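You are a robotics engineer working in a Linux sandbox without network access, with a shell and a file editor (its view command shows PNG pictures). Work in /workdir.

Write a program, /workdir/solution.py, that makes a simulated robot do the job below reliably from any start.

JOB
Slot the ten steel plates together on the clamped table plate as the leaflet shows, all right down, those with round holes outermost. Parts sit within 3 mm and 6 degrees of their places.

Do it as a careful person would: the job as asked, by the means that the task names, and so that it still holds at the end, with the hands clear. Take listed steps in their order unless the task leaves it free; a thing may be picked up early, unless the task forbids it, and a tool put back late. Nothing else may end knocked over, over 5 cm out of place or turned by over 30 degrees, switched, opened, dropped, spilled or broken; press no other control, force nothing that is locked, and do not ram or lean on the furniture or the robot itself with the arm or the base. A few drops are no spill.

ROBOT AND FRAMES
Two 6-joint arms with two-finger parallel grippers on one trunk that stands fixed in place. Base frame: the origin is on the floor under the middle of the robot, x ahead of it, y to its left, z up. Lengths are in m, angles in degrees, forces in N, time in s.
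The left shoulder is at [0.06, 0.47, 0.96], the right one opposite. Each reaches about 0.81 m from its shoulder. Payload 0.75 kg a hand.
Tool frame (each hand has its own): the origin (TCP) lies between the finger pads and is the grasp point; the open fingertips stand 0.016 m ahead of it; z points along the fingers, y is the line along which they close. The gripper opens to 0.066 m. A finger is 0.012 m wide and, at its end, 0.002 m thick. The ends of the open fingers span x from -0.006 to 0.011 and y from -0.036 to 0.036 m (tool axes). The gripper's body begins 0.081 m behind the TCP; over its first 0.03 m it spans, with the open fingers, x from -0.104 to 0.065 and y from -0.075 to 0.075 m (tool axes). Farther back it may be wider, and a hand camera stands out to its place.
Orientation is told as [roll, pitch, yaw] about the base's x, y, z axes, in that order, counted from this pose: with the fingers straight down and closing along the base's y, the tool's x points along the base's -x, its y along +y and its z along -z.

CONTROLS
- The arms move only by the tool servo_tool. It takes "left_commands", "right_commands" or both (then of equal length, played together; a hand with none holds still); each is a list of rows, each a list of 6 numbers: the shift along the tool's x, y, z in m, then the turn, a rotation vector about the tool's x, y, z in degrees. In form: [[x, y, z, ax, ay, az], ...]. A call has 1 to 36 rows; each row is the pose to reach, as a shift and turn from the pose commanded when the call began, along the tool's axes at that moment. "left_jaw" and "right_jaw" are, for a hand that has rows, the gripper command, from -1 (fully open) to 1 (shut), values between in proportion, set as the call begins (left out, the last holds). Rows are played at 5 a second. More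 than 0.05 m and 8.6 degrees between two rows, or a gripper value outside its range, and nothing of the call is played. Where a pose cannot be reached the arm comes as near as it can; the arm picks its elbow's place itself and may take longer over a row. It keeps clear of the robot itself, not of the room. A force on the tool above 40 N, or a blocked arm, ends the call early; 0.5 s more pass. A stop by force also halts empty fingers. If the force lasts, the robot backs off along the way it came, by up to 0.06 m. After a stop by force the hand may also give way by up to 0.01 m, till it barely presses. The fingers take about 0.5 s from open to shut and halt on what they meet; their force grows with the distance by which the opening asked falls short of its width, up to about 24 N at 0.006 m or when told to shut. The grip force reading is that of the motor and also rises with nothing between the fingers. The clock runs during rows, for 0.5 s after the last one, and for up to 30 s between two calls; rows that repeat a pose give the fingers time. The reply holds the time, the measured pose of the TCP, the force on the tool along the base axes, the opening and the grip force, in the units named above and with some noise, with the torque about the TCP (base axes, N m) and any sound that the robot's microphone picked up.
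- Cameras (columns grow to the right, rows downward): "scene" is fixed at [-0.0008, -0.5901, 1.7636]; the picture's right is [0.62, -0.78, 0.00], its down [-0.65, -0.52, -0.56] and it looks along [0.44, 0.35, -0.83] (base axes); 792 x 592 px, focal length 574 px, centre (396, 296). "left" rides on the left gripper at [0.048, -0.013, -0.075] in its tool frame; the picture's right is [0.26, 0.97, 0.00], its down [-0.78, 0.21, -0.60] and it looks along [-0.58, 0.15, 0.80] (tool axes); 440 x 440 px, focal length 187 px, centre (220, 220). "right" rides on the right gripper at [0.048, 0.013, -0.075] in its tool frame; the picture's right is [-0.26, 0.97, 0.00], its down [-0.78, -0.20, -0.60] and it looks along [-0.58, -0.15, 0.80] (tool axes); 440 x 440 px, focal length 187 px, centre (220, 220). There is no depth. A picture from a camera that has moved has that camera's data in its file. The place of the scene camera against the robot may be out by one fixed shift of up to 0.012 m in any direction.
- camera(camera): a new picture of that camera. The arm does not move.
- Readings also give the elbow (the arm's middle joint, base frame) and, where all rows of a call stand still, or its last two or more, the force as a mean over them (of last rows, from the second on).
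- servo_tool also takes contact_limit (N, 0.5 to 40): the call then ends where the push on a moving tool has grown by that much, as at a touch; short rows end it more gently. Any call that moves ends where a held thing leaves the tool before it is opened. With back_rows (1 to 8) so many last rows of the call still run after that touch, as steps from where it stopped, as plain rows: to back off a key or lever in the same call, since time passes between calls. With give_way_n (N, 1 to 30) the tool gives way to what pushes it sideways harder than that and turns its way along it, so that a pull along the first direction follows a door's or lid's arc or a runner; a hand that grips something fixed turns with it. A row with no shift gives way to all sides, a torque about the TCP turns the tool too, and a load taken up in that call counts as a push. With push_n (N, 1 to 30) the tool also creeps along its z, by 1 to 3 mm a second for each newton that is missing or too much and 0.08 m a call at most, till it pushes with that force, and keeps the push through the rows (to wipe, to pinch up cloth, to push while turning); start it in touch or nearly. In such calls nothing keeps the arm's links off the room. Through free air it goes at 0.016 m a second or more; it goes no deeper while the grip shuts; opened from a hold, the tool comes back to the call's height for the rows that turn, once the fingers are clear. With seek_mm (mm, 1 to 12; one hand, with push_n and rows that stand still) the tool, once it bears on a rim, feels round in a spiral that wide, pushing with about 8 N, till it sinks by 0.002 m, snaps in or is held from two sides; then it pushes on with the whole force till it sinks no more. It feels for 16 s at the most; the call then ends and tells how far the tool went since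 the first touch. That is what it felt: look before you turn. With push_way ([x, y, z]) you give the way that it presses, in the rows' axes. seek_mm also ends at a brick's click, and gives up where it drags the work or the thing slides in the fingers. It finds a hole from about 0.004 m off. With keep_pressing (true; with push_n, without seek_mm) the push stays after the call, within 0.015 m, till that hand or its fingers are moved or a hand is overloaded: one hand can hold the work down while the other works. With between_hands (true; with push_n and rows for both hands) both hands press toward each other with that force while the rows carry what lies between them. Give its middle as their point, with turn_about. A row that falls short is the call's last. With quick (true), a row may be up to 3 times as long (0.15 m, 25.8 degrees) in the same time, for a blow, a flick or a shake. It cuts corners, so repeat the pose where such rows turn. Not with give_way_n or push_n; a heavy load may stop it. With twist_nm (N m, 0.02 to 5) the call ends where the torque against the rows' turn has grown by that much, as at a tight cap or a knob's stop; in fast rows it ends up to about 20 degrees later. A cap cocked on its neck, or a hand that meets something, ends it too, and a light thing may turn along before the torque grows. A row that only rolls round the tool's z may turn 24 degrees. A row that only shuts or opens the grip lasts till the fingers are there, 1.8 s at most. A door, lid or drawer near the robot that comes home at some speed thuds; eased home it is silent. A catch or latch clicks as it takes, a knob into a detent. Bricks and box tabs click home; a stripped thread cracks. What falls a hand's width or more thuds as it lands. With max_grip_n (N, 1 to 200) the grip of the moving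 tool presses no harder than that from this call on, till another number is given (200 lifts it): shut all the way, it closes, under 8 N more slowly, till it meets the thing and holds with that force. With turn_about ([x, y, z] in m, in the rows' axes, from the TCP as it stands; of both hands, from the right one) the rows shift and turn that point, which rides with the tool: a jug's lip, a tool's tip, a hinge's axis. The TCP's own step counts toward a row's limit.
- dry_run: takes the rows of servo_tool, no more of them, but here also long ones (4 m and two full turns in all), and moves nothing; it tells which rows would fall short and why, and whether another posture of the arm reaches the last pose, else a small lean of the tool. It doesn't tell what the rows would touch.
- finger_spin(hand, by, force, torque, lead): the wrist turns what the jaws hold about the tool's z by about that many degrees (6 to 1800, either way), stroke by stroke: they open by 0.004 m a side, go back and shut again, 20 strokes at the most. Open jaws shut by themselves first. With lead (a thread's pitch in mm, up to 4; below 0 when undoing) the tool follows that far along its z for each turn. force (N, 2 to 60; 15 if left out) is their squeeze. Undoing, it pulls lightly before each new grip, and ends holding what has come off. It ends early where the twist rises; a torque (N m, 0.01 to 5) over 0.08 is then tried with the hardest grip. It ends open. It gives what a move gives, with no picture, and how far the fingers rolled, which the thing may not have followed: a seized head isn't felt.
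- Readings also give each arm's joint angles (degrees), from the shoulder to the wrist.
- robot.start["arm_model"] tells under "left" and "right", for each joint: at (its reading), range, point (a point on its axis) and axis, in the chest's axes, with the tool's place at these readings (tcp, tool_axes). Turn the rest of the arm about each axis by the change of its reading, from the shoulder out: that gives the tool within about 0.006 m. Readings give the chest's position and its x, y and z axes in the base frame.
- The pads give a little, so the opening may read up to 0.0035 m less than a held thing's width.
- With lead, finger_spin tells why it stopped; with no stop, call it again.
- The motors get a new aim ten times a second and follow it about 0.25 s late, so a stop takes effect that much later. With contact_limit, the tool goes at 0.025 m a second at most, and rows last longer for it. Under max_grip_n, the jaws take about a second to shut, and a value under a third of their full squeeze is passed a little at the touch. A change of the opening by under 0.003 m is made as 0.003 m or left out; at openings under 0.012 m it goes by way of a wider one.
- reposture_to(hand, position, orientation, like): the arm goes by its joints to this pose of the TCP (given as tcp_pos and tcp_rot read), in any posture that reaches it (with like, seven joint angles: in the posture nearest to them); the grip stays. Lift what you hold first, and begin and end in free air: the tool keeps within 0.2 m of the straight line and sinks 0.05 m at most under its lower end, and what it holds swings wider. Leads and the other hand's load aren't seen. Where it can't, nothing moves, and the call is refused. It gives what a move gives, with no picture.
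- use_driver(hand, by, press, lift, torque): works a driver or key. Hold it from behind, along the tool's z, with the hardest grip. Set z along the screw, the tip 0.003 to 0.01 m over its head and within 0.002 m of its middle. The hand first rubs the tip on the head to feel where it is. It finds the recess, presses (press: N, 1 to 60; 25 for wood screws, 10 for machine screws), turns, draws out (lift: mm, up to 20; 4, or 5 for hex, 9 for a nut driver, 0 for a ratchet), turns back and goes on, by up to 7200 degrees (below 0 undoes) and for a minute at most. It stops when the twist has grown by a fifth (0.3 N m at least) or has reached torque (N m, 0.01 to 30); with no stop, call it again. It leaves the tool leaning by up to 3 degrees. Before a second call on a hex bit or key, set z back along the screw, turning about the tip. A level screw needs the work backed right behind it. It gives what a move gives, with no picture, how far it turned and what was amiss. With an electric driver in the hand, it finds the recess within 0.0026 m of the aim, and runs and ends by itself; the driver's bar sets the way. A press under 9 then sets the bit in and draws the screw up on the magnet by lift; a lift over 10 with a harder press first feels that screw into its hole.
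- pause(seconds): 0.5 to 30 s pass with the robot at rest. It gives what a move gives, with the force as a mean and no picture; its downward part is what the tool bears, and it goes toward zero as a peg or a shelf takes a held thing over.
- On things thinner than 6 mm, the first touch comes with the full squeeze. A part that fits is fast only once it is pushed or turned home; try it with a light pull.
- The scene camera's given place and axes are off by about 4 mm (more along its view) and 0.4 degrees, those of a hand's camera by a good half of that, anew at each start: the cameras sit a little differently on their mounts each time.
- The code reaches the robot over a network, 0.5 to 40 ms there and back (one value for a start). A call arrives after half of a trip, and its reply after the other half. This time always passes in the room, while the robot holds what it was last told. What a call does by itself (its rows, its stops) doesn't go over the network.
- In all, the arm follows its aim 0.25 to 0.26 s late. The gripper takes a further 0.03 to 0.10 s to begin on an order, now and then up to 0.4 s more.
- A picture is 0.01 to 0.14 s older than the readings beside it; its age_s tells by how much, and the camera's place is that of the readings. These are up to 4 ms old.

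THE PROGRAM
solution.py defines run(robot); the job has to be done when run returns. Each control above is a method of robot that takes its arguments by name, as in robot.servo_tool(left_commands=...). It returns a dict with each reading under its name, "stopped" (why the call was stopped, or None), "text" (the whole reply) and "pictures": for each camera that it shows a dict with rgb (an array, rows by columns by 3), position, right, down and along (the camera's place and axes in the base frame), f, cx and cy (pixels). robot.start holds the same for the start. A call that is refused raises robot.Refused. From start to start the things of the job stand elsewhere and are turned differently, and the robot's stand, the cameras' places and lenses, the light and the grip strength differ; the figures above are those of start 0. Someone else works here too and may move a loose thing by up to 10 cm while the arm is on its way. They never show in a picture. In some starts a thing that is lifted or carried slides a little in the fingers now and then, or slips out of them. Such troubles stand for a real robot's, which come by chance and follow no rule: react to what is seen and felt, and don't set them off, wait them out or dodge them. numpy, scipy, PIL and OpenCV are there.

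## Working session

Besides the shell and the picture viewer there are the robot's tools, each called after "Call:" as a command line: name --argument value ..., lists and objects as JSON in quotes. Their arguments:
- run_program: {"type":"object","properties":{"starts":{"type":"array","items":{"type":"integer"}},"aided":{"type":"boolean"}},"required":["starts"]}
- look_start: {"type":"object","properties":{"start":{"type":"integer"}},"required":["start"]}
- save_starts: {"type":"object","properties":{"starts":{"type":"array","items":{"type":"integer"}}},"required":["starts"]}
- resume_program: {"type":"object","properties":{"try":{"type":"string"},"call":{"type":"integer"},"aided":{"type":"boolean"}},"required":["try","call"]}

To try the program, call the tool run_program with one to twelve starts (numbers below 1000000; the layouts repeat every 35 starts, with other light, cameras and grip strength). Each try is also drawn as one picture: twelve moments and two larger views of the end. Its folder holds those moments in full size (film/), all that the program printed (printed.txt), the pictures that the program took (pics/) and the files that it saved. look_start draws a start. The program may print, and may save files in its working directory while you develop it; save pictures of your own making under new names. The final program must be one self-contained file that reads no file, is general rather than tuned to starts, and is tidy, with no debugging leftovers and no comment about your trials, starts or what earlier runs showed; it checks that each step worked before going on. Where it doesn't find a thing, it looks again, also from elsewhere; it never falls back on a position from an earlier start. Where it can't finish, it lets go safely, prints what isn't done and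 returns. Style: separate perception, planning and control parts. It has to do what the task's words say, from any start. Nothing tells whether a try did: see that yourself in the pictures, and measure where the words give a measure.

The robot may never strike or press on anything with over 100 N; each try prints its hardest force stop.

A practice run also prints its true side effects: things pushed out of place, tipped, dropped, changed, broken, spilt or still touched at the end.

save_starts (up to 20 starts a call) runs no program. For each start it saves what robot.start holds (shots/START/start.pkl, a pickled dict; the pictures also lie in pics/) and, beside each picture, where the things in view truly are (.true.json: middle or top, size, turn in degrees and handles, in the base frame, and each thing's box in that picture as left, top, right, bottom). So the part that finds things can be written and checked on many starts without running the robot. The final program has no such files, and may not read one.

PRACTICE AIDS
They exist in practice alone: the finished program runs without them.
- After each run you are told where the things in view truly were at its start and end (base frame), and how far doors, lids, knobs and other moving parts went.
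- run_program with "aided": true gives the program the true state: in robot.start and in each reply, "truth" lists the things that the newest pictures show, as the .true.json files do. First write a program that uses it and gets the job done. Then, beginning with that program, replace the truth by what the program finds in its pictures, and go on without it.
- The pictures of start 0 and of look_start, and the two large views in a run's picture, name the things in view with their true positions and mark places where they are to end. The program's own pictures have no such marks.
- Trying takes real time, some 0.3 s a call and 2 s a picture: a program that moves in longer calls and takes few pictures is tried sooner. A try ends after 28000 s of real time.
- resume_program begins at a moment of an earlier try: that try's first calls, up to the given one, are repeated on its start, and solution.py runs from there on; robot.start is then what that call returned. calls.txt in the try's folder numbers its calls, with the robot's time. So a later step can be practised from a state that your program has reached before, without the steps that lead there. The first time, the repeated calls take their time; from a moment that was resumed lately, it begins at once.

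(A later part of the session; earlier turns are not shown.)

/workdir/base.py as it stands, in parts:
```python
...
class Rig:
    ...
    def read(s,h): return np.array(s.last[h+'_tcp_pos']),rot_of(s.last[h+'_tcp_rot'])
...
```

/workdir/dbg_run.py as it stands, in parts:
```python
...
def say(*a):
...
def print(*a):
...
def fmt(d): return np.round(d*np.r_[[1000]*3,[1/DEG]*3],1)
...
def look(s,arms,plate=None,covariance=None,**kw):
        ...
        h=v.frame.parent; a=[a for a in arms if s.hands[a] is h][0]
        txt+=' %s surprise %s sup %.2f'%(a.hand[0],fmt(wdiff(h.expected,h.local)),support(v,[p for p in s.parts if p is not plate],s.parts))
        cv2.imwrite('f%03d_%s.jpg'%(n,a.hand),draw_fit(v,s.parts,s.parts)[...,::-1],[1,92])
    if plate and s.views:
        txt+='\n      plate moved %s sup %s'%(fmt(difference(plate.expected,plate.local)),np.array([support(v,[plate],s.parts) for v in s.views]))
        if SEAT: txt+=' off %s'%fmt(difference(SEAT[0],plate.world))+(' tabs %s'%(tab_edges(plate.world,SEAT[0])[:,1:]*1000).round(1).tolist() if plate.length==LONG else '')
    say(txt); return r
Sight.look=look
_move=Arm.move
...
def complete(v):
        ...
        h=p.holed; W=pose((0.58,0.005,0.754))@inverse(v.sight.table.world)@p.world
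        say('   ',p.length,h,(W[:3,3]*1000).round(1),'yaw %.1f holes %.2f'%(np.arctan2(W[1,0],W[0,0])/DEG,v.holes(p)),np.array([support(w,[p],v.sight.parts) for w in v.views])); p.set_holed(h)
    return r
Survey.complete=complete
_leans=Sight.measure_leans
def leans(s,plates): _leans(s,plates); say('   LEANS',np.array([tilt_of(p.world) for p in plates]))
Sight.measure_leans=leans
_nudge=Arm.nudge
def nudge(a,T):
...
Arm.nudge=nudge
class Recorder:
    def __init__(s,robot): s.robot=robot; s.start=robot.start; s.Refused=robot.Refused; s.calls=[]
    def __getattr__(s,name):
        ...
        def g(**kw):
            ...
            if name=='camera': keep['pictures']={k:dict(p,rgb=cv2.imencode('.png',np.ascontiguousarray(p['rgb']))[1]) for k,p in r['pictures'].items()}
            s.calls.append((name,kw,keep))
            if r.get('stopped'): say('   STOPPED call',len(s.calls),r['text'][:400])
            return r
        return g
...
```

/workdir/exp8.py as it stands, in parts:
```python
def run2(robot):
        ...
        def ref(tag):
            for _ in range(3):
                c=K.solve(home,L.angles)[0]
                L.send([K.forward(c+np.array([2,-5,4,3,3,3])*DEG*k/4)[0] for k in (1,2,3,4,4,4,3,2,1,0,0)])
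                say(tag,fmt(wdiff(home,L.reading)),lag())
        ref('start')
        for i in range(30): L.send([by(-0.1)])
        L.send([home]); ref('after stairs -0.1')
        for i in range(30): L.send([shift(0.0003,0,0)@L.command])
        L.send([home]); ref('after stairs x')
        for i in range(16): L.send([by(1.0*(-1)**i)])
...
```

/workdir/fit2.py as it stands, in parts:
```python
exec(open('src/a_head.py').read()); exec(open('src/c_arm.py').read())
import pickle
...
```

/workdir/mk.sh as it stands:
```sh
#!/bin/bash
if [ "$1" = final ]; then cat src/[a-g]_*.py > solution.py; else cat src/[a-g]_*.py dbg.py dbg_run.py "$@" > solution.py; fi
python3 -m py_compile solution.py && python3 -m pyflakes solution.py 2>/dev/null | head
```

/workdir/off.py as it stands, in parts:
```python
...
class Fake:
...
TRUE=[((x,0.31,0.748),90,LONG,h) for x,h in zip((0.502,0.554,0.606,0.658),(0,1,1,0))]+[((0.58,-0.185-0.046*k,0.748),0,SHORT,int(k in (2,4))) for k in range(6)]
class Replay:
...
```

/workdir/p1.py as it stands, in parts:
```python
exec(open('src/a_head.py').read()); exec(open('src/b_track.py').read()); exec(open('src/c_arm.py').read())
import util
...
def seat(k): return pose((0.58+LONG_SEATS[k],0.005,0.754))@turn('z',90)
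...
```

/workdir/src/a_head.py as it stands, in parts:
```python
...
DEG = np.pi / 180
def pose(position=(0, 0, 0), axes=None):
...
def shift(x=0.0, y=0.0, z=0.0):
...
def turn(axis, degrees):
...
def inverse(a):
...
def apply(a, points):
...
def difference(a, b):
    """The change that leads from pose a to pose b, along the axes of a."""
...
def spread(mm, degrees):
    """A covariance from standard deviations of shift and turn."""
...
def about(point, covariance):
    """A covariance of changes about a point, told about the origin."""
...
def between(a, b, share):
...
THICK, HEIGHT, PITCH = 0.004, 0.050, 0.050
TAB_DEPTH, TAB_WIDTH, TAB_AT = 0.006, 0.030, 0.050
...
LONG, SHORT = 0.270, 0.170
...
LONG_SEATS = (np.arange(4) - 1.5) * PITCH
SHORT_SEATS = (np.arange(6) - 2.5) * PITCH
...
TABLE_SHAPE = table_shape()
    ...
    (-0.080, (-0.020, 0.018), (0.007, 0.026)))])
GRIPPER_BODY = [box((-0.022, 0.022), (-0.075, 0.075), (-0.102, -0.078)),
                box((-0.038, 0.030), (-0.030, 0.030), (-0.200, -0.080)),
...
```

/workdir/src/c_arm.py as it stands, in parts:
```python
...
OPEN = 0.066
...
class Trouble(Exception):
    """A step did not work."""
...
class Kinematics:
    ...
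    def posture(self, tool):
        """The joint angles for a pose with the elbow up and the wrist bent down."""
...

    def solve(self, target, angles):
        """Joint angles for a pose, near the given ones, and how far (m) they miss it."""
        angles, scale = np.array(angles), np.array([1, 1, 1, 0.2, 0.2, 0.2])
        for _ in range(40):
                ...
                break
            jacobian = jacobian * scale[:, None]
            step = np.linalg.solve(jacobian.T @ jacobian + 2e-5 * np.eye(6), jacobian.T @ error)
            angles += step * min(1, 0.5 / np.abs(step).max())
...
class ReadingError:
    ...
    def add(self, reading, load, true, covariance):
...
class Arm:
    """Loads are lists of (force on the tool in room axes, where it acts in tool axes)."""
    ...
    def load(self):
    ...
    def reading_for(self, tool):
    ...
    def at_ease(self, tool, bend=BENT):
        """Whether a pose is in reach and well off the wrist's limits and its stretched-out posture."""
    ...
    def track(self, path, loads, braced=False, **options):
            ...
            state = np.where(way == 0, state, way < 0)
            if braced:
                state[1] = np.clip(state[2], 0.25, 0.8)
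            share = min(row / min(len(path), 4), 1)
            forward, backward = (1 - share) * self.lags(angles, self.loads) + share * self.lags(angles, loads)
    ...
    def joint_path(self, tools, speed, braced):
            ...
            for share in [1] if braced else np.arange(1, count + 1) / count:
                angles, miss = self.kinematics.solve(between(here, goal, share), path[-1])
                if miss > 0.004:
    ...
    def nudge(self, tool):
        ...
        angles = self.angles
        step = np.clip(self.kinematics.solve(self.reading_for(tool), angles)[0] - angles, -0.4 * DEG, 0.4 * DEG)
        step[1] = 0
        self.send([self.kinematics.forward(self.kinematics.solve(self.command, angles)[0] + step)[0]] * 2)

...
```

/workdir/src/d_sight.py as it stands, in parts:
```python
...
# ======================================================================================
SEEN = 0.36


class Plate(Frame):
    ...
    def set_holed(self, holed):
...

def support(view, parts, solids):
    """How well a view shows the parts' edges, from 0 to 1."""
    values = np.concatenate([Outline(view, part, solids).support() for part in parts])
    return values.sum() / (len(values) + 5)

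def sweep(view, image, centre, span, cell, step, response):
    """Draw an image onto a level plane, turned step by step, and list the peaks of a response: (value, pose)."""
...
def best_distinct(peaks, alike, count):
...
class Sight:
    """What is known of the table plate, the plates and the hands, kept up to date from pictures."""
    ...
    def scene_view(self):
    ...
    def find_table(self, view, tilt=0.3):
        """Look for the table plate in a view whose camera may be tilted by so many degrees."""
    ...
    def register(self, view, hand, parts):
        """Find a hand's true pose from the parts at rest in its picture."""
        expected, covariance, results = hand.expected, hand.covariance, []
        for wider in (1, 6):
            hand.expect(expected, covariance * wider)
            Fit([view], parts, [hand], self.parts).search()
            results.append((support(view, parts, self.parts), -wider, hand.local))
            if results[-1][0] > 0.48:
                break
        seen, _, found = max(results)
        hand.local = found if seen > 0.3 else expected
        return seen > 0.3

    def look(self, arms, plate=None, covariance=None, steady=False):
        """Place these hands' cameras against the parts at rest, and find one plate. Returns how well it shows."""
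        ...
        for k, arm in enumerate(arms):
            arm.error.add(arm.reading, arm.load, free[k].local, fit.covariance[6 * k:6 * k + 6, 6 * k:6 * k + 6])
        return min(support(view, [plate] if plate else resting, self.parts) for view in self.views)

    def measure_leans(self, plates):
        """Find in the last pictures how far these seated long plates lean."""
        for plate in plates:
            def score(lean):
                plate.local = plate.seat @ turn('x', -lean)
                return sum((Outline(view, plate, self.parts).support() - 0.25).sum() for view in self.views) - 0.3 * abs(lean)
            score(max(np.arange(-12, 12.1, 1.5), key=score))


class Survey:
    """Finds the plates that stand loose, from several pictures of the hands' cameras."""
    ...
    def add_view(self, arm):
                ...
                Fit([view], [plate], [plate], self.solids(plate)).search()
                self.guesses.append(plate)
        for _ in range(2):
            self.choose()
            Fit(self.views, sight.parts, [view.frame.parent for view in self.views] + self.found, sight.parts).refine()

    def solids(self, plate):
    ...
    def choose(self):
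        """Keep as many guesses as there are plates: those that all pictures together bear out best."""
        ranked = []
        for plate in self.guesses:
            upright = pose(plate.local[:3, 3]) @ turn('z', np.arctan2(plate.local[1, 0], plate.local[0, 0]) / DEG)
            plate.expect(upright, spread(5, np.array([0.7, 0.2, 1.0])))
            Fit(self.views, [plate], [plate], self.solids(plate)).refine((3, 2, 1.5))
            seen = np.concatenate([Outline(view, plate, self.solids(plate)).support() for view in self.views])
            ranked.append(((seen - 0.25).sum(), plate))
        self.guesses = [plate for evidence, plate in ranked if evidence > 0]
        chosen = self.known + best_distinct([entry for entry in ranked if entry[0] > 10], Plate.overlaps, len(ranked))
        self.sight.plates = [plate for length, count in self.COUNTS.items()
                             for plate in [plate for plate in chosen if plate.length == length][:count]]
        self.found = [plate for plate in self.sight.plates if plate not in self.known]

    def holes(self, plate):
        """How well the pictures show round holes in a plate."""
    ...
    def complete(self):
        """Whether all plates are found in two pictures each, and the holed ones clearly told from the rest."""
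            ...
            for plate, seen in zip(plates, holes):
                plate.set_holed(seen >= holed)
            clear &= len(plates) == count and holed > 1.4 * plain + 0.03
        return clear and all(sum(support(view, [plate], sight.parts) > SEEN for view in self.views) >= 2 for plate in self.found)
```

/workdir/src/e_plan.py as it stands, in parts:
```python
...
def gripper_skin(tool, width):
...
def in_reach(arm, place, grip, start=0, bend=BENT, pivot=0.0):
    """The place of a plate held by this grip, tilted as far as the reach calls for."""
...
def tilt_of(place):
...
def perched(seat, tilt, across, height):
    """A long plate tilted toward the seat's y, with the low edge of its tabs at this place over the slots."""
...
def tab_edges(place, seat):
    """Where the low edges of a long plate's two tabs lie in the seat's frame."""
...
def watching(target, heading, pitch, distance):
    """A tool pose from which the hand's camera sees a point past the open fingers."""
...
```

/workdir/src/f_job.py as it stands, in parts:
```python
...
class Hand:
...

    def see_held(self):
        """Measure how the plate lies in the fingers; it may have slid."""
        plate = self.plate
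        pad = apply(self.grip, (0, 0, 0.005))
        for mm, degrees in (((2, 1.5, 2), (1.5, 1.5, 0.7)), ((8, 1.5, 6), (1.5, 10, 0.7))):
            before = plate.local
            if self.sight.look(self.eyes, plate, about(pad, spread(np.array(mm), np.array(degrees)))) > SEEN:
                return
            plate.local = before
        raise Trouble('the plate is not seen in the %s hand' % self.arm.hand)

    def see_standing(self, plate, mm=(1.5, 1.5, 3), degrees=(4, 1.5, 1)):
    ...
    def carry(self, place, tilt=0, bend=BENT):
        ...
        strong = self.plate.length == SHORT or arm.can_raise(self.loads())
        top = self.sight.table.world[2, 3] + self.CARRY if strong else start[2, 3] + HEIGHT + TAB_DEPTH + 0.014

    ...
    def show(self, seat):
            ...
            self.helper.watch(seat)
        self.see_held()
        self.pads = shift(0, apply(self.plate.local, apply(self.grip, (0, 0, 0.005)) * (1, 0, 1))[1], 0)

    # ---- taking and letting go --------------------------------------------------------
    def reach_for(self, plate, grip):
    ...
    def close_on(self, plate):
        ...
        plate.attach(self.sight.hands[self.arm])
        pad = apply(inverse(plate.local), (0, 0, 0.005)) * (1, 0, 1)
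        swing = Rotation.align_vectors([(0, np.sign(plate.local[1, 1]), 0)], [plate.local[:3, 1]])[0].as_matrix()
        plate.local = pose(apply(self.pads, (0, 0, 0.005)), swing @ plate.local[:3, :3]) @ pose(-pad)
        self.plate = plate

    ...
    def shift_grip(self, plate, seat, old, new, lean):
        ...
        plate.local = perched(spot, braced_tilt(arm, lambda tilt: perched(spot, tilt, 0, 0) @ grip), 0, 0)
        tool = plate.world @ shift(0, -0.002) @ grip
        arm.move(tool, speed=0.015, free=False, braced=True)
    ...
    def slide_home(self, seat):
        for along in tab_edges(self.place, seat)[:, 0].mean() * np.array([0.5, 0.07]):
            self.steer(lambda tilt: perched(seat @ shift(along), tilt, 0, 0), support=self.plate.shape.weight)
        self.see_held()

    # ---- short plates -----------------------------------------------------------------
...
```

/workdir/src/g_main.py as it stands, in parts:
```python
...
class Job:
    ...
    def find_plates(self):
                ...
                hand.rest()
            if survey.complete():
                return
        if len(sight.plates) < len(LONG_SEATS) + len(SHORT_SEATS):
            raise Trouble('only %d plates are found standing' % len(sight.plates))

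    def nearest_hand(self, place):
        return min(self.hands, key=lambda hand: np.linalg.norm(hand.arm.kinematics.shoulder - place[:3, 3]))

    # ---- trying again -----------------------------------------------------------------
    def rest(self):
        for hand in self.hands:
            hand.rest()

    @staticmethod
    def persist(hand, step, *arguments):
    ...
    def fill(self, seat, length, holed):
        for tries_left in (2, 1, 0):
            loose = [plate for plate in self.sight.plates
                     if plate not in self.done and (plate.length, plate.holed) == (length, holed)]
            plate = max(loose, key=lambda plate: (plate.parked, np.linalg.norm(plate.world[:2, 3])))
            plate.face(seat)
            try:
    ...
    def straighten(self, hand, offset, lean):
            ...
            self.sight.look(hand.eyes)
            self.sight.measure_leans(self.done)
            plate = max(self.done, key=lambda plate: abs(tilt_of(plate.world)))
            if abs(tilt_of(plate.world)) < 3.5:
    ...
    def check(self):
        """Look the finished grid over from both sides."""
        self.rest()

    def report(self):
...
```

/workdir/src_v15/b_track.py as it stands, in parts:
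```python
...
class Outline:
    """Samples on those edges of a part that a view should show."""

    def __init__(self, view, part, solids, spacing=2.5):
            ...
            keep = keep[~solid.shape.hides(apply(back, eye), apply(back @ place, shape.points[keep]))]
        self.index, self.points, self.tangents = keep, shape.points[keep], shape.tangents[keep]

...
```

```bash
cd /workdir && cp -r src src_v22 && python3 - <<'E'
import re
def sub(f,a,b):
    s=open(f).read(); assert s.count(a)==1,(f,a,s.count(a)); open(f,'w').write(s.replace(a,b))
sub('src/b_track.py','''        self.index, self.points''','''        pixels = view.project(apply(place, shape.points[keep]))
        crowd = cKDTree(pixels).query_ball_point(pixels, spacing / 2, return_length=True)
        keep = keep[np.diff(np.cumsum(1 / crowd) // 1, prepend=0) > 0]
        self.index, self.points''')
sub('src/b_track.py','"""Samples on those edges of a part that a view should show."""','"""Samples on those edges of a part that a view should show. Edges that fall on one line count once."""')
sub('src/c_arm.py','''    def solve(self, target, angles):
        """Joint angles for a pose, near the given ones, and how far (m) they miss it."""
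        angles, scale = np.array(angles), np.array([1, 1, 1, 0.2, 0.2, 0.2])''','''    def solve(self, target, angles, braced=False):
        """Joint angles for a pose, near the given ones, and how far (m) they miss it. Braced, the shoulder stays."""
        angles, scale = np.array(angles), np.repeat([1, 0.05 if braced else 0.2], 3)''')
sub('src/c_arm.py','''            jacobian = jacobian * scale[:, None]
''','''            jacobian = jacobian * scale[:, None] * (1, not braced, 1, 1, 1, 1)
''')
sub('src/c_arm.py','''between(here, goal, share), path[-1])''','''between(here, goal, share), path[-1], braced)''')
sub('src/c_arm.py','''                if braced:
                    angles[1] = path[0][1]
''','')
sub('src/c_arm.py','''        step = np.clip(self.kinematics.solve(self.reading_for(tool), angles)[0] - angles, -0.4 * DEG, 0.4 * DEG)
        step[1] = 0
''','''        step = np.clip(self.kinematics.solve(self.reading_for(tool), angles, True)[0] - angles, -0.4 * DEG, 0.4 * DEG)
''')
E
cat t9.py; cat t11.py | head -30; cat t12.py | head -40
```

```text
exec(open('off.py').read())
import time,glob
for d in sys.argv[1:]:
    r=Replay(d); A={h:Arm(r,h) for h in('left','right')}; S=Sight(r,list(A.values())); t0=time.time()
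    p=r.start['pictures']['scene']
    if not S.find_table(View(p,Frame(camera_pose(p)))): S.table=Frame(pose((0.585,0.0,0.744)),shape=TABLE_SHAPE)
    off=S.table.world@shift(-0.58,-0.005,-0.754); V=Survey(S); out=[]
    for r.k,(n,kw,rep) in enumerate(r.calls):
        if n=='reposture_to': A[kw['hand']].reply=rep
        elif kw['camera']!='scene':
            V.add_view(A[kw['camera']]); out.append('%d(%.2f)'%(len(V.found),support(S.views[0],[S.table],S.parts)))
    print(d,' '.join(out),V.complete(),'%.0fs'%(time.time()-t0))
    E=[];H=[]
    for p in sorted(S.plates,key=lambda p:(-p.length,p.world[0,3] if p.length==LONG else -p.world[1,3])):
        W=inverse(off)@p.world; t=min(TRUE,key=lambda t:np.linalg.norm(W[:3,3]-t[0])); h=p.holed
        H.append('%.2f%s'%(V.holes(p),'' if h==t[3] and p.length==t[2] else '!')); p.set_holed(h)
        E.append(np.r_[(W[:3,3]-t[0])*1000,(np.arctan2(W[1,0],W[0,0])/DEG-t[1]+90)%180-90,np.arccos(W[2,2])/DEG,max(support(v,[p],S.parts) for v in V.views)])
    E=np.array(E); L=np.array(sorted([-p.length for p in S.plates]))==-LONG
    print('   holes',' '.join(H)); print('   long mean',E[L].mean(0).round(1),'ptp',np.ptp(E[L],axis=0).round(1),'short',E[~L].mean(0).round(1),'ptp',np.ptp(E[~L],axis=0).round(1),'minsup %.2f'%E[:,5].min())
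    cv2.imwrite('v/survey_%s.png'%d[9:],np.vstack([np.hstack([draw_fit(v,S.parts,S.parts,1) for v in V.views[k:k+3]]) for k in (0,len(V.views)-3)])[...,::-1])
exec(open('off.py').read())
r=Fake(2); L,R=Arm(r,'left'),Arm(r,'right')
table=pose((0.58,0.005,0.754))
for a in (L,R):
    print(a.hand,np.degrees(a.kinematics.posture(aside_pose(a))))
    for looks in [FIRST_LOOKS]+FURTHER_LOOKS:
        for l in looks:
            T=survey_poses(a,table,[l]); print('  ',l,[(np.degrees(a.kinematics.posture(t)).round(),t[:3,3].round(2)) for t in T])
print([choose_lean(R,pose((0.58,-0.185-0.046*k,0.748)),-0.046,(42,38,34,30,26)) for k in range(6)])
P=[Plate(s,l) for s,l,h in seats_in_order(table)]
for lean in (26,34,42):
  for depth in (0.004,0,-0.004,-0.008):
    print(lean,depth,[next(round(h*1000) for h in np.arange(0,0.05,0.002) if clearance(gripper_skin(shift(z=h)@p.world@grip_pose(-0.046,-lean,depth),FORK),[q for q in P if q is not p])>0.003) for p in P[4:6]],end=' | ')
  print()
exec(open('off.py').read())
r=Fake(2); J=Job(r); L,R=[h.arm for h in J.hands]
table=pose((0.58,0.005,0.754))
for seat,length,holed in seats_in_order(table):
    if length==LONG: print(way_to(L,seat),[L.reaches(perched(seat,t,0,0.016)@grip_pose(0.02,32)) for t in (14,18,22,26,30)])
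    else: h=J.nearest_hand(seat); print(h.arm.hand,J.short_grip(h,seat))
print([choose_lean(L,pose((x,0.31,0.748))@turn('z',90),0.02,J.LONG_LEANS) for x in (0.502,0.554,0.606,0.658)])
print([J.short_grip(J.hands[1],pose((0.58,-0.185-0.046*k,0.748))) for k in range(6)], J.short_grip(J.hands[0],table@shift(z=0.025)))
```

```bash
cd /workdir && python3 - <<'E'
def sub(f,a,b):
    s=open(f).read(); assert s.count(a)==1,(f,a,s.count(a)); open(f,'w').write(s.replace(a,b))
D='src/d_sight.py'
sub(D,'''        """Find a hand's true pose from the parts at rest in its picture."""
        expected, covariance, results = hand.expected, hand.covariance, []
        for wider in (1, 6):
            hand.expect(expected, covariance * wider)
            Fit([view], parts, [hand], self.parts).search()
            results.append((support(view, parts, self.parts), -wider, hand.local))
            if results[-1][0] > 0.48:
                break
        seen, _, found = max(results)
        hand.local = found if seen > 0.3 else expected
        return seen > 0.3
''','''        """Find a hand's true pose from the parts at rest in its picture. A pose far off needs better evidence."""
        expected, covariance = hand.expected, hand.covariance
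        Fit([view], parts, [hand], self.parts).search()
        near, seen = hand.local, support(view, parts, self.parts)
        if seen < CLEARLY_SEEN:
            hand.expect(expected, covariance * 6)
            Fit([view], parts, [hand], self.parts).search()
            if support(view, parts, self.parts) > max(seen + 0.06, CLEARLY_SEEN - 0.04):
                return True
            hand.expect(expected, covariance)
        hand.local = near if seen > 0.3 else expected
        return seen > 0.3
''')
sub(D,'SEEN = 0.36\n','SEEN, CLEARLY_SEEN = 0.36, 0.48\n')
sub(D,'''            arm.error.add(arm.reading, arm.load, free[k].local, fit.covariance[6 * k:6 * k + 6, 6 * k:6 * k + 6])
''','''            doubt = max(CLEARLY_SEEN - support(self.views[k], self.parts, self.parts), 0) * 10
            own = fit.covariance[6 * k:6 * k + 6, 6 * k:6 * k + 6]
            arm.error.add(arm.reading, arm.load, free[k].local, own + spread(2 * doubt, 0.7 * doubt))
''')
sub(D,'''    def measure_leans(self, plates):
        """Find in the last pictures how far these seated long plates lean."""
        for plate in plates:
            def score(lean):
                plate.local = plate.seat @ turn('x', -lean)
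                return sum((Outline(view, plate, self.parts).support() - 0.25).sum() for view in self.views) - 0.3 * abs(lean)
            score(max(np.arange(-12, 12.1, 1.5), key=score))
''','''    def examine(self, plate):
        """Find in the last pictures whether a slotted plate is in its seat, leans in it (long) or stands proud (short)."""
        def score(offset):
            plate.local = plate.seat @ offset
            return evidence(self.views, plate, self.parts)

        if plate.length == LONG:
            faults = [turn('x', way * lean) for way in (-1, 1) for lean in np.arange(5, 13, 1.5)]
        else:
            faults = [shift(z=height) @ turn('y', slant) for height in np.arange(0.002, 0.0201, 0.002)
                      for slant in np.array([-1, -0.5, 0, 0.5, 1]) * height / 0.075 / DEG]
            faults = [fault for fault in faults if apply(fault, [(-0.085, 0, 0), (0.085, 0, 0)])[:, 2].max() > 0.003]
        fault = max(faults, key=score)
        score(fault if score(fault) > score(np.eye(4)) + 3 else np.eye(4))
''')
sub(D,'''def sweep(view''','''def evidence(views, plate, solids):
    """How much speaks for a plate's being in its place, less what speaks against it."""
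    return sum((Outline(view, plate, solids).support() - 0.25).sum() for view in views)


def sweep(view''')
sub(D,'''                self.guesses.append(plate)
        for _ in range(2):
            self.choose()
''','''                self.guesses.append(plate)
        view.maps.clear()
        for _ in range(2):
            self.choose()
''')
sub(D,'''        ranked = []
        for plate in self.guesses:
            upright = pose(plate.local[:3, 3]) @ turn('z', np.arctan2(plate.local[1, 0], plate.local[0, 0]) / DEG)
            plate.expect(upright, spread(5, np.array([0.7, 0.2, 1.0])))
            Fit(self.views, [plate], [plate], self.solids(plate)).refine((3, 2, 1.5))
            seen = np.concatenate([Outline(view, plate, self.solids(plate)).support() for view in self.views])
            ranked.append(((seen - 0.25).sum(), plate))
        self.guesses = [plate for evidence, plate in ranked if evidence > 0]
''','''        ranked = []
        for plate in self.guesses:
            def score(place):
                plate.local = place
                return evidence(self.views, plate, self.solids(plate))

            upright = pose(plate.local[:3, 3]) @ turn('z', np.arctan2(plate.local[1, 0], plate.local[0, 0]) / DEG)
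            slots_on = [upright @ shift(count * PITCH) for count in (0, -1, 1)]
            plate.expect(max(slots_on, key=score), spread(5, np.array([0.7, 0.2, 1.0])))
            Fit(self.views, [plate], [plate], self.solids(plate)).refine((3, 2, 1.5))
            ranked.append((score(plate.local), plate))
        self.guesses = [plate for value, plate in ranked if value > 0]
''')
E
cat > t13.py <<'E'
# survey replay on full runs: uses calls up to the first servo_tool after the survey
exec(open('off.py').read())
import time,glob
for d in sys.argv[1:]:
    r=Replay(d); A={h:Arm(r,h) for h in('left','right')}; S=Sight(r,list(A.values())); t0=time.time()
    out=[]; V=None
    for r.k,(n,kw,rep) in enumerate(r.calls):
        if n=='reposture_to': A[kw['hand']].reply=rep
        elif n=='servo_tool': break
        elif kw['camera']=='scene':
            if not S.table: S.find_table(S.scene_view())
        else:
            if not S.table: S.table=Frame(pose((0.585,0.0,0.744)),shape=TABLE_SHAPE)
            V=V or Survey(S); V.add_view(A[kw['camera']]); h=V.views[-1].frame.parent
            out.append('%d(%.2f,%.0f)'%(len(V.found),support(V.views[-1],S.parts,S.parts),1000*np.linalg.norm(h.local[:3,3]-h.expected[:3,3])))
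    off=S.table.world@shift(-0.58,-0.005,-0.754)
    print(d,' '.join(out),V.complete(),'%.0fs'%(time.time()-t0))
    E=[];H=[];P=[]
    for p in sorted(S.plates,key=lambda p:(-p.length,p.world[0,3] if p.length==LONG else -p.world[1,3])):
        W=inverse(off)@p.world; t=min(TRUE,key=lambda t:np.linalg.norm(W[:3,3]-t[0])); h=p.holed
        H.append('%.2f%s'%(V.holes(p),'' if h==t[3] and p.length==t[2] else '!')); p.set_holed(h)
        P.append(np.concatenate([Outline(v,p,S.parts).support() for v in V.views]).mean())
        E.append(np.r_[(W[:3,3]-t[0])*1000,(np.arctan2(W[1,0],W[0,0])/DEG-t[1]+90)%180-90,np.arccos(W[2,2])/DEG])
    E=np.array(E); L=np.array(sorted([-p.length for p in S.plates]))==-LONG
    print('   holes',' '.join(H),'pooled',np.array(P)); print('   long mean',E[L].mean(0).round(1),'ptp',np.ptp(E[L],axis=0).round(1),'short',E[~L].mean(0).round(1),'ptp',np.ptp(E[~L],axis=0).round(1))
E
export OMP_NUM_THREADS=1; (timeout 550 python3 t13.py runs/022_start4 runs/022_start9 runs/022_start10 > o1.txt 2>&1 &) ; timeout 550 python3 t13.py runs/022_start11 runs/022_start25 runs/021_start26 > o2.txt 2>&1; sleep 45; cat o1.txt o2.txt
```

```text
runs/022_start11 4(0.57,18) 4(0.61,3) 4(0.57,13) 4(0.52,3) 10(0.65,11) 10(0.64,6) 10(0.68,17) 10(0.64,6) True 71s
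   holes 0.03 0.58 0.59 0.07 0.10 0.07 0.60 0.09 0.55 0.09 pooled [0.57 0.57 0.58 0.5  0.67 0.64 0.63 0.65 0.62 0.67]
   long mean [-0.5  0.4  0.1  0.1  0.3] ptp [0.5 0.2 0.8 0.2 0.2] short [-0.2  0.2  0.6 -0.1  0.2] ptp [0.3 0.5 0.5 0.2 0.3]
runs/022_start25 4(0.64,28) 4(0.65,6) 4(0.61,16) 4(0.60,4) 8(0.62,27) 10(0.64,4) 10(0.68,9) 10(0.66,4) True 69s
   holes 0.06 0.62 0.60 0.09 0.15 0.09 0.58 0.13 0.59 0.14 pooled [0.63 0.66 0.65 0.55 0.69 0.64 0.66 0.63 0.64 0.68]
   long mean [ 0.1  0.1  0.1 -0.   0.2] ptp [0.2 0.3 0.4 0.  0.3] short [-0.6 -0.4  0.7 -0.1  0.1] ptp [0.5 0.2 1.1 0.1 0.2]
runs/021_start26 4(0.52,9) 4(0.53,5) 4(0.53,3) 10(0.70,15) 10(0.77,3) 10(0.74,2) True 39s
   holes 0.00 0.52 0.52 0.06 0.05 0.06 0.47 0.11 0.65 0.16 pooled [0.52 0.54 0.56 0.49 0.81 0.77 0.71 0.72 0.72 0.66]
   long mean [-0.6  0.6  1.7 -0.   0.2] ptp [0.2 0.2 0.3 0.2 0.1] short [-0.9  0.1  2.4 -0.1  0.1] ptp [0.2 0.6 3.1 0.1 0.2]
```

```bash
cd /workdir && sleep 60; cat o1.txt
```

```text
runs/022_start4 2(0.59,14) 3(0.62,8) 3(0.32,16) 4(0.49,5) 7(0.52,11) 10(0.54,4) 10(0.52,8) 10(0.51,4) 10(0.56,9) 10(0.56,9) 10(0.48,1) 10(0.56,3) 10(0.53,3) 10(0.50,1) True 167s
   holes 0.04 0.56 0.50 0.09 0.14 0.08 0.40 0.10 0.37 0.09 pooled [0.5  0.53 0.49 0.4  0.54 0.52 0.52 0.49 0.48 0.56]
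   long mean [-0.5  0.4  0.6  0.1  0.2] ptp [0.1 0.3 0.7 0.2 0.2] short [-0.9 -0.   1.6 -0.   0.3] ptp [0.6 0.4 2.3 0.3 0.3]
runs/022_start9 3(0.63,13) 4(0.63,4) 4(0.59,12) 4(0.58,4) 10(0.55,6) 10(0.59,1) 10(0.54,3) 10(0.55,4) True 62s
   holes 0.05 0.64 0.60 0.07 0.17 0.07 0.47 0.13 0.42 0.14 pooled [0.62 0.62 0.62 0.52 0.59 0.53 0.55 0.54 0.5  0.54]
   long mean [-0.4  0.3  0.2  0.   0.2] ptp [0.2 0.3 0.5 0.1 0.2] short [-0.6 -0.2  0.9 -0.1  0.2] ptp [0.6 0.5 2.8 0.4 0.3]
runs/022_start10 3(0.66,14) 3(0.67,4) 4(0.61,5) 4(0.62,2) 9(0.53,13) 10(0.53,2) 10(0.54,5) 10(0.55,2) True 58s
   holes 0.05 0.68 0.66 0.07 0.12 0.07 0.46 0.11 0.43 0.10 pooled [0.65 0.64 0.65 0.53 0.56 0.54 0.55 0.52 0.51 0.53]
   long mean [-0.5  0.2  0.3  0.   0.2] ptp [0.1 0.2 0.3 0.  0.1] short [-0.4 -0.5  0.1 -0.1  0.2] ptp [0.7 1.2 1.6 0.2 0.2]
```

```bash
cd /workdir && python3 - <<'E'
def sub(f,a,b):
    s=open(f).read(); assert s.count(a)==1,(f,a,s.count(a)); open(f,'w').write(s.replace(a,b))
D='src/d_sight.py'; F='src/f_job.py'; G='src/g_main.py'
sub(D,'''        chosen = self.known + best_distinct([entry for entry in ranked if entry[0] > 10], Plate.overlaps, len(ranked))
''','''        ranked = [(value, plate) for value, plate in ranked if value > 10 and support(self.views, [plate], self.solids(plate)) > 0.33]
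        chosen = self.known + best_distinct(ranked, Plate.overlaps, len(ranked))
''')
s=open(D).read()
s=s.replace('''def support(view, parts, solids):
    """How well a view shows the parts' edges, from 0 to 1."""
    values = np.concatenate([Outline(view, part, solids).support() for part in parts])''','''def support(views, parts, solids):
    """How well the views show the parts' edges, from 0 to 1."""
    values = np.concatenate([Outline(view, part, solids).support() for view in views for part in parts])''')
s=s.replace('support(view, ','support([view], ').replace('support(self.views[k], ','support([self.views[k]], ')
s=s.replace("plate.set_holed(seen >= holed)","plate.set_holed(seen >= max(holed, 0.22))").replace("holed > 1.4 * plain + 0.03","holed > max(1.4 * plain, 0.22)")
open(D,'w').write(s)
s=open('dbg.py').read()
s=s.replace('support(v,[p for','support([v],[p for').replace('support(v,[plate]','support([v],[plate]').replace('support(w,[p]','support([w],[p]')
s=s.replace('''_leans=Sight.measure_leans
def leans(s,plates): _leans(s,plates); say('   LEANS',np.array([tilt_of(p.world) for p in plates]))
Sight.measure_leans=leans
''','''_examine=Sight.examine
def examine(s,p):
    _examine(s,p); d=difference(p.seat,p.local)
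    if np.abs(d).max()>1e-6: say('   FAULT',p.seat[:3,3],fmt(d))
Sight.examine=examine
''')
open('dbg.py','w').write(s)
s=open('t13.py').read().replace('support(V.views[-1],','support([V.views[-1]],'); open('t13.py','w').write(s)

sub(F,'''    def see_held(self):
        """Measure how the plate lies in the fingers; it may have slid."""
        plate = self.plate
        pad = apply(self.grip, (0, 0, 0.005))
        for mm, degrees in (((2, 1.5, 2), (1.5, 1.5, 0.7)), ((8, 1.5, 6), (1.5, 10, 0.7))):
            before = plate.local
            if self.sight.look(self.eyes, plate, about(pad, spread(np.array(mm), np.array(degrees)))) > SEEN:
                return
            plate.local = before
        raise Trouble('the plate is not seen in the %s hand' % self.arm.hand)
''','''    def pinched(self, local):
        """A plate's place in the hand, laid flat between the pads."""
        pad = apply(inverse(local), PAD) * (1, 0, 1)
        swing = Rotation.align_vectors([(0, np.sign(local[1, 1]), 0)], [local[:3, 1]])[0].as_matrix()
        return pose(apply(self.pads, PAD), swing @ local[:3, :3]) @ pose(-pad)

    def see_held(self):
        """Measure how the plate lies in the fingers; it may have slid."""
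        plate, before = self.plate, self.pinched(self.plate.local)
        pad, results = apply(inverse(before), PAD), []
        for mm, degrees in (((2, 1.2, 2), (0.7, 1.5, 0.6)), ((8, 1.2, 6), (0.7, 10, 0.6))):
            plate.local = before
            seen = self.sight.look(self.eyes, plate, about(pad, spread(np.array(mm), np.array(degrees))))
            results.append((seen - 0.03 * len(results), plate.local))
            if seen > CLEARLY_SEEN:
                break
        seen, plate.local = max(results, key=lambda result: result[0])
        if seen < SEEN:
            plate.local = before
            raise Trouble('the plate is not seen in the %s hand' % self.arm.hand)
''')
sub(F,'''        pad = apply(inverse(plate.local), (0, 0, 0.005)) * (1, 0, 1)
        swing = Rotation.align_vectors([(0, np.sign(plate.local[1, 1]), 0)], [plate.local[:3, 1]])[0].as_matrix()
        plate.local = pose(apply(self.pads, (0, 0, 0.005)), swing @ plate.local[:3, :3]) @ pose(-pad)
''','''        plate.local = self.pinched(plate.local)
''')
sub(F,'apply(self.grip, (0, 0, 0.005)) * (1, 0, 1))[1], 0)','apply(self.grip, PAD) * (1, 0, 1))[1], 0)')
sub('src/a_head.py','''GRIPPER_BODY = [''','''PAD = (0, 0, 0.005)
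GRIPPER_BODY = [''')
sub(F,"else start[2, 3] + HEIGHT + TAB_DEPTH + 0.014","else self.origin[2, 3] + HEIGHT + TAB_DEPTH + 0.014")
sub(F,'''            self.see_held()
            self.align(in_reach(self.arm, shift(z=0.02) @ self.origin, self.grip), 0.0015)
            self.bring(in_reach(self.arm, self.origin, self.grip), speed=0.02, support=plate.shape.weight)
''','''            for _ in range(3):
                hover = in_reach(self.arm, shift(z=0.018) @ self.origin, self.grip)
                self.bring(hover, speed=0.04)
                self.see_held()
                self.align(hover, (0.003, 0.0008, 0.003))
                self.bring(in_reach(self.arm, self.origin, self.grip), speed=0.02, support=plate.shape.weight)
                if self.offsets(self.origin)[:, 2].max() < 0.005:
                    break
''')
sub(F,"tool = plate.world @ shift(0, -0.002) @ grip","tool = plate.world @ grip")
sub(F,'''        for along in tab_edges(self.place, seat)[:, 0].mean() * np.array([0.5, 0.07]):
            self.steer(lambda tilt: perched(seat @ shift(along), tilt, 0, 0), support=self.plate.shape.weight)
        self.see_held()
''','''        """Line a long plate up with its seat, clear of the clamps, and slide it along on its tabs."""
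        for along in tab_edges(self.place, seat)[:, 0].mean() * np.array([1, 0.7, 0.4, 0.07]):
            spot = seat @ shift(along)
            self.steer(lambda tilt: perched(spot, tilt, 0.001, 0), support=self.plate.shape.weight)
            edges = tab_edges(self.place, spot)
            if abs(edges[:, 0].mean()) > 0.012:
                raise Trouble('a long plate does not slide')
            if edges[:, 1].min() < -0.002:
                self.creep(spot, 0.001)
        self.see_held()
''')
sub(G,'''            if survey.complete():
                return
        if len(sight.plates) < len(LONG_SEATS) + len(SHORT_SEATS):
            raise Trouble('only %d plates are found standing' % len(sight.plates))
''','''            if survey.complete():
                return

    def next_plate(self, length, holed):
        """The plate of this kind that is waiting halfway, or else the one farthest out."""
        for looked in (False, True):
            loose = [plate for plate in self.sight.plates
                     if plate not in self.done and (plate.length, plate.holed) == (length, holed)]
            if loose:
                return max(loose, key=lambda plate: (plate.parked, np.linalg.norm(plate.world[:2, 3])))
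            if not looked:
                self.find_plates()
        raise Trouble('the next plate is not found standing')
''')
sub(G,'''            loose = [plate for plate in self.sight.plates
                     if plate not in self.done and (plate.length, plate.holed) == (length, holed)]
            plate = max(loose, key=lambda plate: (plate.parked, np.linalg.norm(plate.world[:2, 3])))
            plate.face''','''            plate = self.next_plate(length, holed)
            plate.face''')
sub(G,'''            self.sight.measure_leans(self.done)
''','''            for plate in self.done:
                self.sight.examine(plate)
''')
sub(G,'''        """Look the finished grid over from both sides."""
        self.rest()
''','''        """Look the finished grid over from both sides, and push down what stands proud."""
        sight = self.sight
        for _ in range(3):
            for hand in self.hands:
                hand.arm.swing(overlook_pose(hand.arm, sight.table.world))
            sight.look([hand.arm for hand in self.hands])
            self.rest()
            for plate in self.done:
                if plate.length == SHORT:
                    sight.examine(plate)
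            proud = [plate for plate in self.done if not plate.down]
            for plate in proud:
                hand = self.nearest_hand(plate.seat)
                hand.push_down(plate, *self.short_grip(hand, plate.seat))
                plate.local = plate.seat
                hand.withdraw(plate)
                hand.leave(plate.seat)
                hand.rest()
            if not proud:
                return
''')
E
cat >> src/e_plan.py <<'E'


def overlook_pose(arm, table):
    """A pose from which the hand's camera sees the grid from the arm's own side."""
    return watching(table[:3, 3] + (0, arm.side * 0.06, 0.03), -arm.side * 50, 28, 0.17)
E
cat > t14.py <<'E'
exec(open('off.py').read())
r=Fake(2); J=Job(r); L,R=[h.arm for h in J.hands]
table=pose((0.58,0.005,0.754))
T=[overlook_pose(a,table) for a in (L,R)]
for a,t in zip((L,R),T): print(a.at_ease(t),np.degrees(a.kinematics.posture(t)).round(),t[:3,3])
print(cKDTree(gripper_skin(T[0],OPEN)).query(gripper_skin(T[1],OPEN))[0].min())
E
python3 t14.py
```

```text
True [ 34.  32.  70.  10.  51. -20.] [0.54 0.12 0.94]
True [ 35.  33.  68.   9.  52. -19.] [ 0.54 -0.11  0.94]
0.11334727686288203
```

```bash
cd /workdir && ls shots/2 shots/2/pics 2>/dev/null | head; python3 - <<'E'
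import json,glob
f=glob.glob('/workdir/shots/2/**/*scene*.true.json',recursive=True)[0]
t=json.load(open(f)); print(type(t)); 
for x in (t if isinstance(t,list) else t.get('things',t))[:5]: print(x)
E
```

```text
shots/2:
pics
start.pkl

shots/2/pics:
000_left.json
000_left.png
000_left.true.json
000_right.json
000_right.png
<class 'dict'>
{'name': 'long holed plate', 'centre': [0.606, 0.31, 0.77], 'size': [0.27, 0.004, 0.056], 'yaw': -90.0, 'tilt': 0, 'foot_top_z': [0.742, 0.798], 'box': [88, 301, 284, 380]}
{'name': 'long plain rib', 'centre': [0.502, 0.31, 0.77], 'size': [0.27, 0.004, 0.056], 'yaw': -90.0, 'tilt': 0, 'foot_top_z': [0.742, 0.798], 'box': [108, 374, 295, 450]}
{'name': 'long plain rib', 'centre': [0.658, 0.31, 0.77], 'size': [0.27, 0.004, 0.056], 'yaw': -90.0, 'tilt': 0, 'foot_top_z': [0.742, 0.798], 'box': [78, 268, 272, 346]}
{'name': 'long holed plate', 'centre': [0.554, 0.31, 0.77], 'size': [0.27, 0.004, 0.056], 'yaw': -90.0, 'tilt': 0, 'foot_top_z': [0.742, 0.798], 'box': [98, 335, 295, 414]}
{'name': 'short holed plate', 'centre': [0.58, -0.277, 0.773], 'size': [0.17, 0.004, 0.05], 'yaw': 0.0, 'tilt': 0, 'foot_top_z': [0.748, 0.798], 'box': [550, 158, 610, 272]}
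```

```bash
cd /workdir && python3 - <<'E'
def sub(f,a,b):
    s=open(f).read(); assert s.count(a)==1,(f,a,s.count(a)); open(f,'w').write(s.replace(a,b))
sub('dbg_run.py',"            s.calls.append((name,kw,keep))\n","            s.calls.append((name,kw,keep))\n            if r.get('truth'): TRUTH[:]=r['truth'] if isinstance(r['truth'],list) else r['truth'].get('things',[])\n")
sub('dbg_run.py',"COUNT" if False else "class Recorder:","TRUTH=[]\nclass Recorder:")
sub('dbg.py',"    say(txt); return r\n","""        try:
            W=pose((0.58,0.005,0.754))@inverse(s.table.world)@plate.world; c=apply(W,(0,0,0.022 if plate.length==LONG else 0.025))
            t=min([t for t in TRUTH if 'centre' in t and ('long' if plate.length==LONG else 'short') in t['name']],key=lambda t:np.linalg.norm(c-t['centre']))
            txt+=' ERR %s yaw %.1f tilt %.1f/%s'%(((c-t['centre'])*1000).round(1),(np.arctan2(W[1,0],W[0,0])/DEG-t['yaw']+90)%180-90,np.arccos(W[2,2])/DEG,t['tilt'])
        except Exception: pass
    say(txt); return r
""")
E
./mk.sh; grep -n "^.\{125,\}" src/*.py | cut -c1-60 | wc -l
```

```text
6Traceback (most recent call last):
  File "<stdin>", line 5, in <module>
  File "<stdin>", line 2, in sub
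AssertionError: ('dbg.py', '    say(txt); return r\n', 0)
```

Call:
run_program --starts '[4,10,11,19,9,13]' --aided true

```text
start 4: the program crashed; ended at 0 s after 0 calls; force stops 0; side effects: none; picture: runs/023_start4/film.png
truly, at the start (base frame, m): long holed plate middle [0.606, 0.31, 0.77], turned -90.0 degrees; long plain rib middle [0.502, 0.31, 0.77], turned -90.0 degrees; long plain rib middle [0.658, 0.31, 0.77], turned -90.0 degrees; long holed plate middle [0.554, 0.31, 0.77], turned -90.0 degrees; short holed plate middle [0.58, -0.277, 0.773], turned 0.0 degrees; short plain rib middle [0.58, -0.185, 0.773], turned 0.0 degrees; short plain rib middle [0.58, -0.231, 0.773], turned 0.0 degrees; short plain rib middle [0.58, -0.323, 0.773], turned 0.0 degrees; short plain rib middle [0.58, -0.415, 0.773], turned 0.0 degrees; short holed plate middle [0.58, -0.369, 0.773], turned 0.0 degrees
truly, at the end (base frame, m): long holed plate middle [0.606, 0.31, 0.77], turned -90.0 degrees; long plain rib middle [0.502, 0.31, 0.77], turned -90.0 degrees; long plain rib middle [0.658, 0.31, 0.77], turned -90.0 degrees; long holed plate middle [0.554, 0.31, 0.77], turned -90.0 degrees; short holed plate middle [0.58, -0.277, 0.773], turned 0.0 degrees; short plain rib middle [0.58, -0.185, 0.773], turned 0.0 degrees; short plain rib middle [0.58, -0.231, 0.773], turned 0.0 degrees; short plain rib middle [0.58, -0.323, 0.773], turned 0.0 degrees; short plain rib middle [0.58, -0.415, 0.773], turned 0.0 degrees; short holed plate middle [0.58, -0.369, 0.773], turned 0.0 degrees
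Traceback (most recent call last):
  File "solution.py", line 1856, in <module>
    _leans=Sight.measure_leans
           ^^^^^^^^^^^^^^^^^^^
AttributeError: type object 'Sight' has no attribute 'measure_leans'

start 10: the program crashed; ended at 0 s after 0 calls; force stops 0; side effects: none; picture: runs/023_start10/film.png
truly, at the start (base frame, m): long holed plate middle [0.606, 0.31, 0.77], turned -90.0 degrees; long plain rib middle [0.502, 0.31, 0.77], turned -90.0 degrees; long plain rib middle [0.658, 0.31, 0.77], turned -90.0 degrees; long holed plate middle [0.554, 0.31, 0.77], turned -90.0 degrees; short holed plate middle [0.58, -0.277, 0.773], turned 0.0 degrees; short plain rib middle [0.58, -0.185, 0.773], turned 0.0 degrees; short plain rib middle [0.58, -0.231, 0.773], turned 0.0 degrees; short plain rib middle [0.58, -0.323, 0.773], turned 0.0 degrees; short plain rib middle [0.58, -0.415, 0.773], turned 0.0 degrees; short holed plate middle [0.58, -0.369, 0.773], turned 0.0 degrees; green tray middle [0.6, -0.625, 0.757], turned -90.0 degrees
truly, at the end (base frame, m): long holed plate middle [0.606, 0.31, 0.77], turned -90.0 degrees; long plain rib middle [0.502, 0.31, 0.77], turned -90.0 degrees; long plain rib middle [0.658, 0.31, 0.77], turned -90.0 degrees; long holed plate middle [0.554, 0.31, 0.77], turned -90.0 degrees; short holed plate middle [0.58, -0.277, 0.773], turned 0.0 degrees; short plain rib middle [0.58, -0.185, 0.773], turned 0.0 degrees; short plain rib middle [0.58, -0.231, 0.773], turned 0.0 degrees; short plain rib middle [0.58, -0.323, 0.773], turned 0.0 degrees; short plain rib middle [0.58, -0.415, 0.773], turned 0.0 degrees; short holed plate middle [0.58, -0.369, 0.773], turned 0.0 degrees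; green tray middle [0.6, -0.625, 0.757], turned -90.0 degrees
Traceback (most recent call last):
  File "solution.py", line 1856, in <module>
    _leans=Sight.measure_leans
           ^^^^^^^^^^^^^^^^^^^
AttributeError: type object 'Sight' has no attribute 'measure_leans'

start 11: the program crashed; ended at 0 s after 0 calls; force stops 0; side effects: none; picture: runs/023_start11/film.png
truly, at the start (base frame, m): long holed plate middle [0.606, 0.31, 0.77], turned -90.0 degrees; long plain rib middle [0.502, 0.31, 0.77], turned -90.0 degrees; long plain rib middle [0.658, 0.31, 0.77], turned -90.0 degrees; long holed plate middle [0.554, 0.31, 0.77], turned -90.0 degrees; short holed plate middle [0.58, -0.277, 0.773], turned 0.0 degrees; short plain rib middle [0.58, -0.185, 0.773], turned 0.0 degrees; short plain rib middle [0.58, -0.231, 0.773], turned 0.0 degrees; short plain rib middle [0.58, -0.323, 0.773], turned 0.0 degrees; short plain rib middle [0.58, -0.415, 0.773], turned 0.0 degrees; short holed plate middle [0.58, -0.369, 0.773], turned 0.0 degrees
truly, at the end (base frame, m): long holed plate middle [0.606, 0.31, 0.77], turned -90.0 degrees; long plain rib middle [0.502, 0.31, 0.77], turned -90.0 degrees; long plain rib middle [0.658, 0.31, 0.77], turned -90.0 degrees; long holed plate middle [0.554, 0.31, 0.77], turned -90.0 degrees; short holed plate middle [0.58, -0.277, 0.773], turned 0.0 degrees; short plain rib middle [0.58, -0.185, 0.773], turned 0.0 degrees; short plain rib middle [0.58, -0.231, 0.773], turned 0.0 degrees; short plain rib middle [0.58, -0.323, 0.773], turned 0.0 degrees; short plain rib middle [0.58, -0.415, 0.773], turned 0.0 degrees; short holed plate middle [0.58, -0.369, 0.773], turned 0.0 degrees
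Traceback (most recent call last):
  File "solution.py", line 1856, in <module>
    _leans=Sight.measure_leans
           ^^^^^^^^^^^^^^^^^^^
AttributeError: type object 'Sight' has no attribute 'measure_leans'

start 19: the program crashed; ended at 0 s after 0 calls; force stops 0; side effects: none; picture: runs/023_start19/film.png
truly, at the start (base frame, m): long holed plate middle [0.606, 0.31, 0.77], turned -90.0 degrees; long plain rib middle [0.502, 0.31, 0.77], turned -90.0 degrees; long plain rib middle [0.658, 0.31, 0.77], turned -90.0 degrees; long holed plate middle [0.554, 0.31, 0.77], turned -90.0 degrees; short holed plate middle [0.58, -0.277, 0.773], turned 0.0 degrees; short plain rib middle [0.58, -0.185, 0.773], turned 0.0 degrees; short plain rib middle [0.58, -0.231, 0.773], turned 0.0 degrees; short plain rib middle [0.58, -0.323, 0.773], turned 0.0 degrees; short plain rib middle [0.58, -0.415, 0.773], turned 0.0 degrees; short holed plate middle [0.58, -0.369, 0.773], turned 0.0 degrees
truly, at the end (base frame, m): long holed plate middle [0.606, 0.31, 0.77], turned -90.0 degrees; long plain rib middle [0.502, 0.31, 0.77], turned -90.0 degrees; long plain rib middle [0.658, 0.31, 0.77], turned -90.0 degrees; long holed plate middle [0.554, 0.31, 0.77], turned -90.0 degrees; short holed plate middle [0.58, -0.277, 0.773], turned 0.0 degrees; short plain rib middle [0.58, -0.185, 0.773], turned 0.0 degrees; short plain rib middle [0.58, -0.231, 0.773], turned 0.0 degrees; short plain rib middle [0.58, -0.323, 0.773], turned 0.0 degrees; short plain rib middle [0.58, -0.415, 0.773], turned 0.0 degrees; short holed plate middle [0.58, -0.369, 0.773], turned 0.0 degrees
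Traceback (most recent call last):
  File "solution.py", line 1856, in <module>
    _leans=Sight.measure_leans
           ^^^^^^^^^^^^^^^^^^^
AttributeError: type object 'Sight' has no attribute 'measure_leans'

start 9: the program crashed; ended at 0 s after 0 calls; force stops 0; side effects: none; picture: runs/023_start9/film.png
truly, at the start (base frame, m): long holed plate middle [0.606, 0.31, 0.77], turned -90.0 degrees; long plain rib middle [0.502, 0.31, 0.77], turned -90.0 degrees; long plain rib middle [0.658, 0.31, 0.77], turned -90.0 degrees; long holed plate middle [0.554, 0.31, 0.77], turned -90.0 degrees; short holed plate middle [0.58, -0.277, 0.773], turned 0.0 degrees; short plain rib middle [0.58, -0.185, 0.773], turned 0.0 degrees; short plain rib middle [0.58, -0.231, 0.773], turned 0.0 degrees; short plain rib middle [0.58, -0.323, 0.773], turned 0.0 degrees; short plain rib middle [0.58, -0.415, 0.773], turned 0.0 degrees; short holed plate middle [0.58, -0.369, 0.773], turned 0.0 degrees; green tray middle [0.6, -0.625, 0.757], turned -90.0 degrees
truly, at the end (base frame, m): long holed plate middle [0.606, 0.31, 0.77], turned -90.0 degrees; long plain rib middle [0.502, 0.31, 0.77], turned -90.0 degrees; long plain rib middle [0.658, 0.31, 0.77], turned -90.0 degrees; long holed plate middle [0.554, 0.31, 0.77], turned -90.0 degrees; short holed plate middle [0.58, -0.277, 0.773], turned 0.0 degrees; short plain rib middle [0.58, -0.185, 0.773], turned 0.0 degrees; short plain rib middle [0.58, -0.231, 0.773], turned 0.0 degrees; short plain rib middle [0.58, -0.323, 0.773], turned 0.0 degrees; short plain rib middle [0.58, -0.415, 0.773], turned 0.0 degrees; short holed plate middle [0.58, -0.369, 0.773], turned 0.0 degrees; green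 tray middle [0.6, -0.625, 0.757], turned -90.0 degrees
Traceback (most recent call last):
  File "solution.py", line 1856, in <module>
    _leans=Sight.measure_leans
           ^^^^^^^^^^^^^^^^^^^
AttributeError: type object 'Sight' has no attribute 'measure_leans'

start 13: the program crashed; ended at 0 s after 0 calls; force stops 0; side effects: none; picture: runs/023_start13/film.png
truly, at the start (base frame, m): long holed plate middle [0.606, 0.31, 0.77], turned -90.0 degrees; long plain rib middle [0.502, 0.31, 0.77], turned -90.0 degrees; long plain rib middle [0.658, 0.31, 0.77], turned -90.0 degrees; long holed plate middle [0.554, 0.31, 0.77], turned -90.0 degrees; short holed plate middle [0.58, -0.277, 0.773], turned 0.0 degrees; short plain rib middle [0.58, -0.185, 0.773], turned 0.0 degrees; short plain rib middle [0.58, -0.231, 0.773], turned 0.0 degrees; short plain rib middle [0.58, -0.323, 0.773], turned 0.0 degrees; short plain rib middle [0.58, -0.415, 0.773], turned 0.0 degrees; short holed plate middle [0.58, -0.369, 0.773], turned 0.0 degrees
truly, at the end (base frame, m): long holed plate middle [0.606, 0.31, 0.77], turned -90.0 degrees; long plain rib middle [0.502, 0.31, 0.77], turned -90.0 degrees; long plain rib middle [0.658, 0.31, 0.77], turned -90.0 degrees; long holed plate middle [0.554, 0.31, 0.77], turned -90.0 degrees; short holed plate middle [0.58, -0.277, 0.773], turned 0.0 degrees; short plain rib middle [0.58, -0.185, 0.773], turned 0.0 degrees; short plain rib middle [0.58, -0.231, 0.773], turned 0.0 degrees; short plain rib middle [0.58, -0.323, 0.773], turned 0.0 degrees; short plain rib middle [0.58, -0.415, 0.773], turned 0.0 degrees; short holed plate middle [0.58, -0.369, 0.773], turned 0.0 degrees
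Traceback (most recent call last):
  File "solution.py", line 1856, in <module>
    _leans=Sight.measure_leans
           ^^^^^^^^^^^^^^^^^^^
AttributeError: type object 'Sight' has no attribute 'measure_leans'
```

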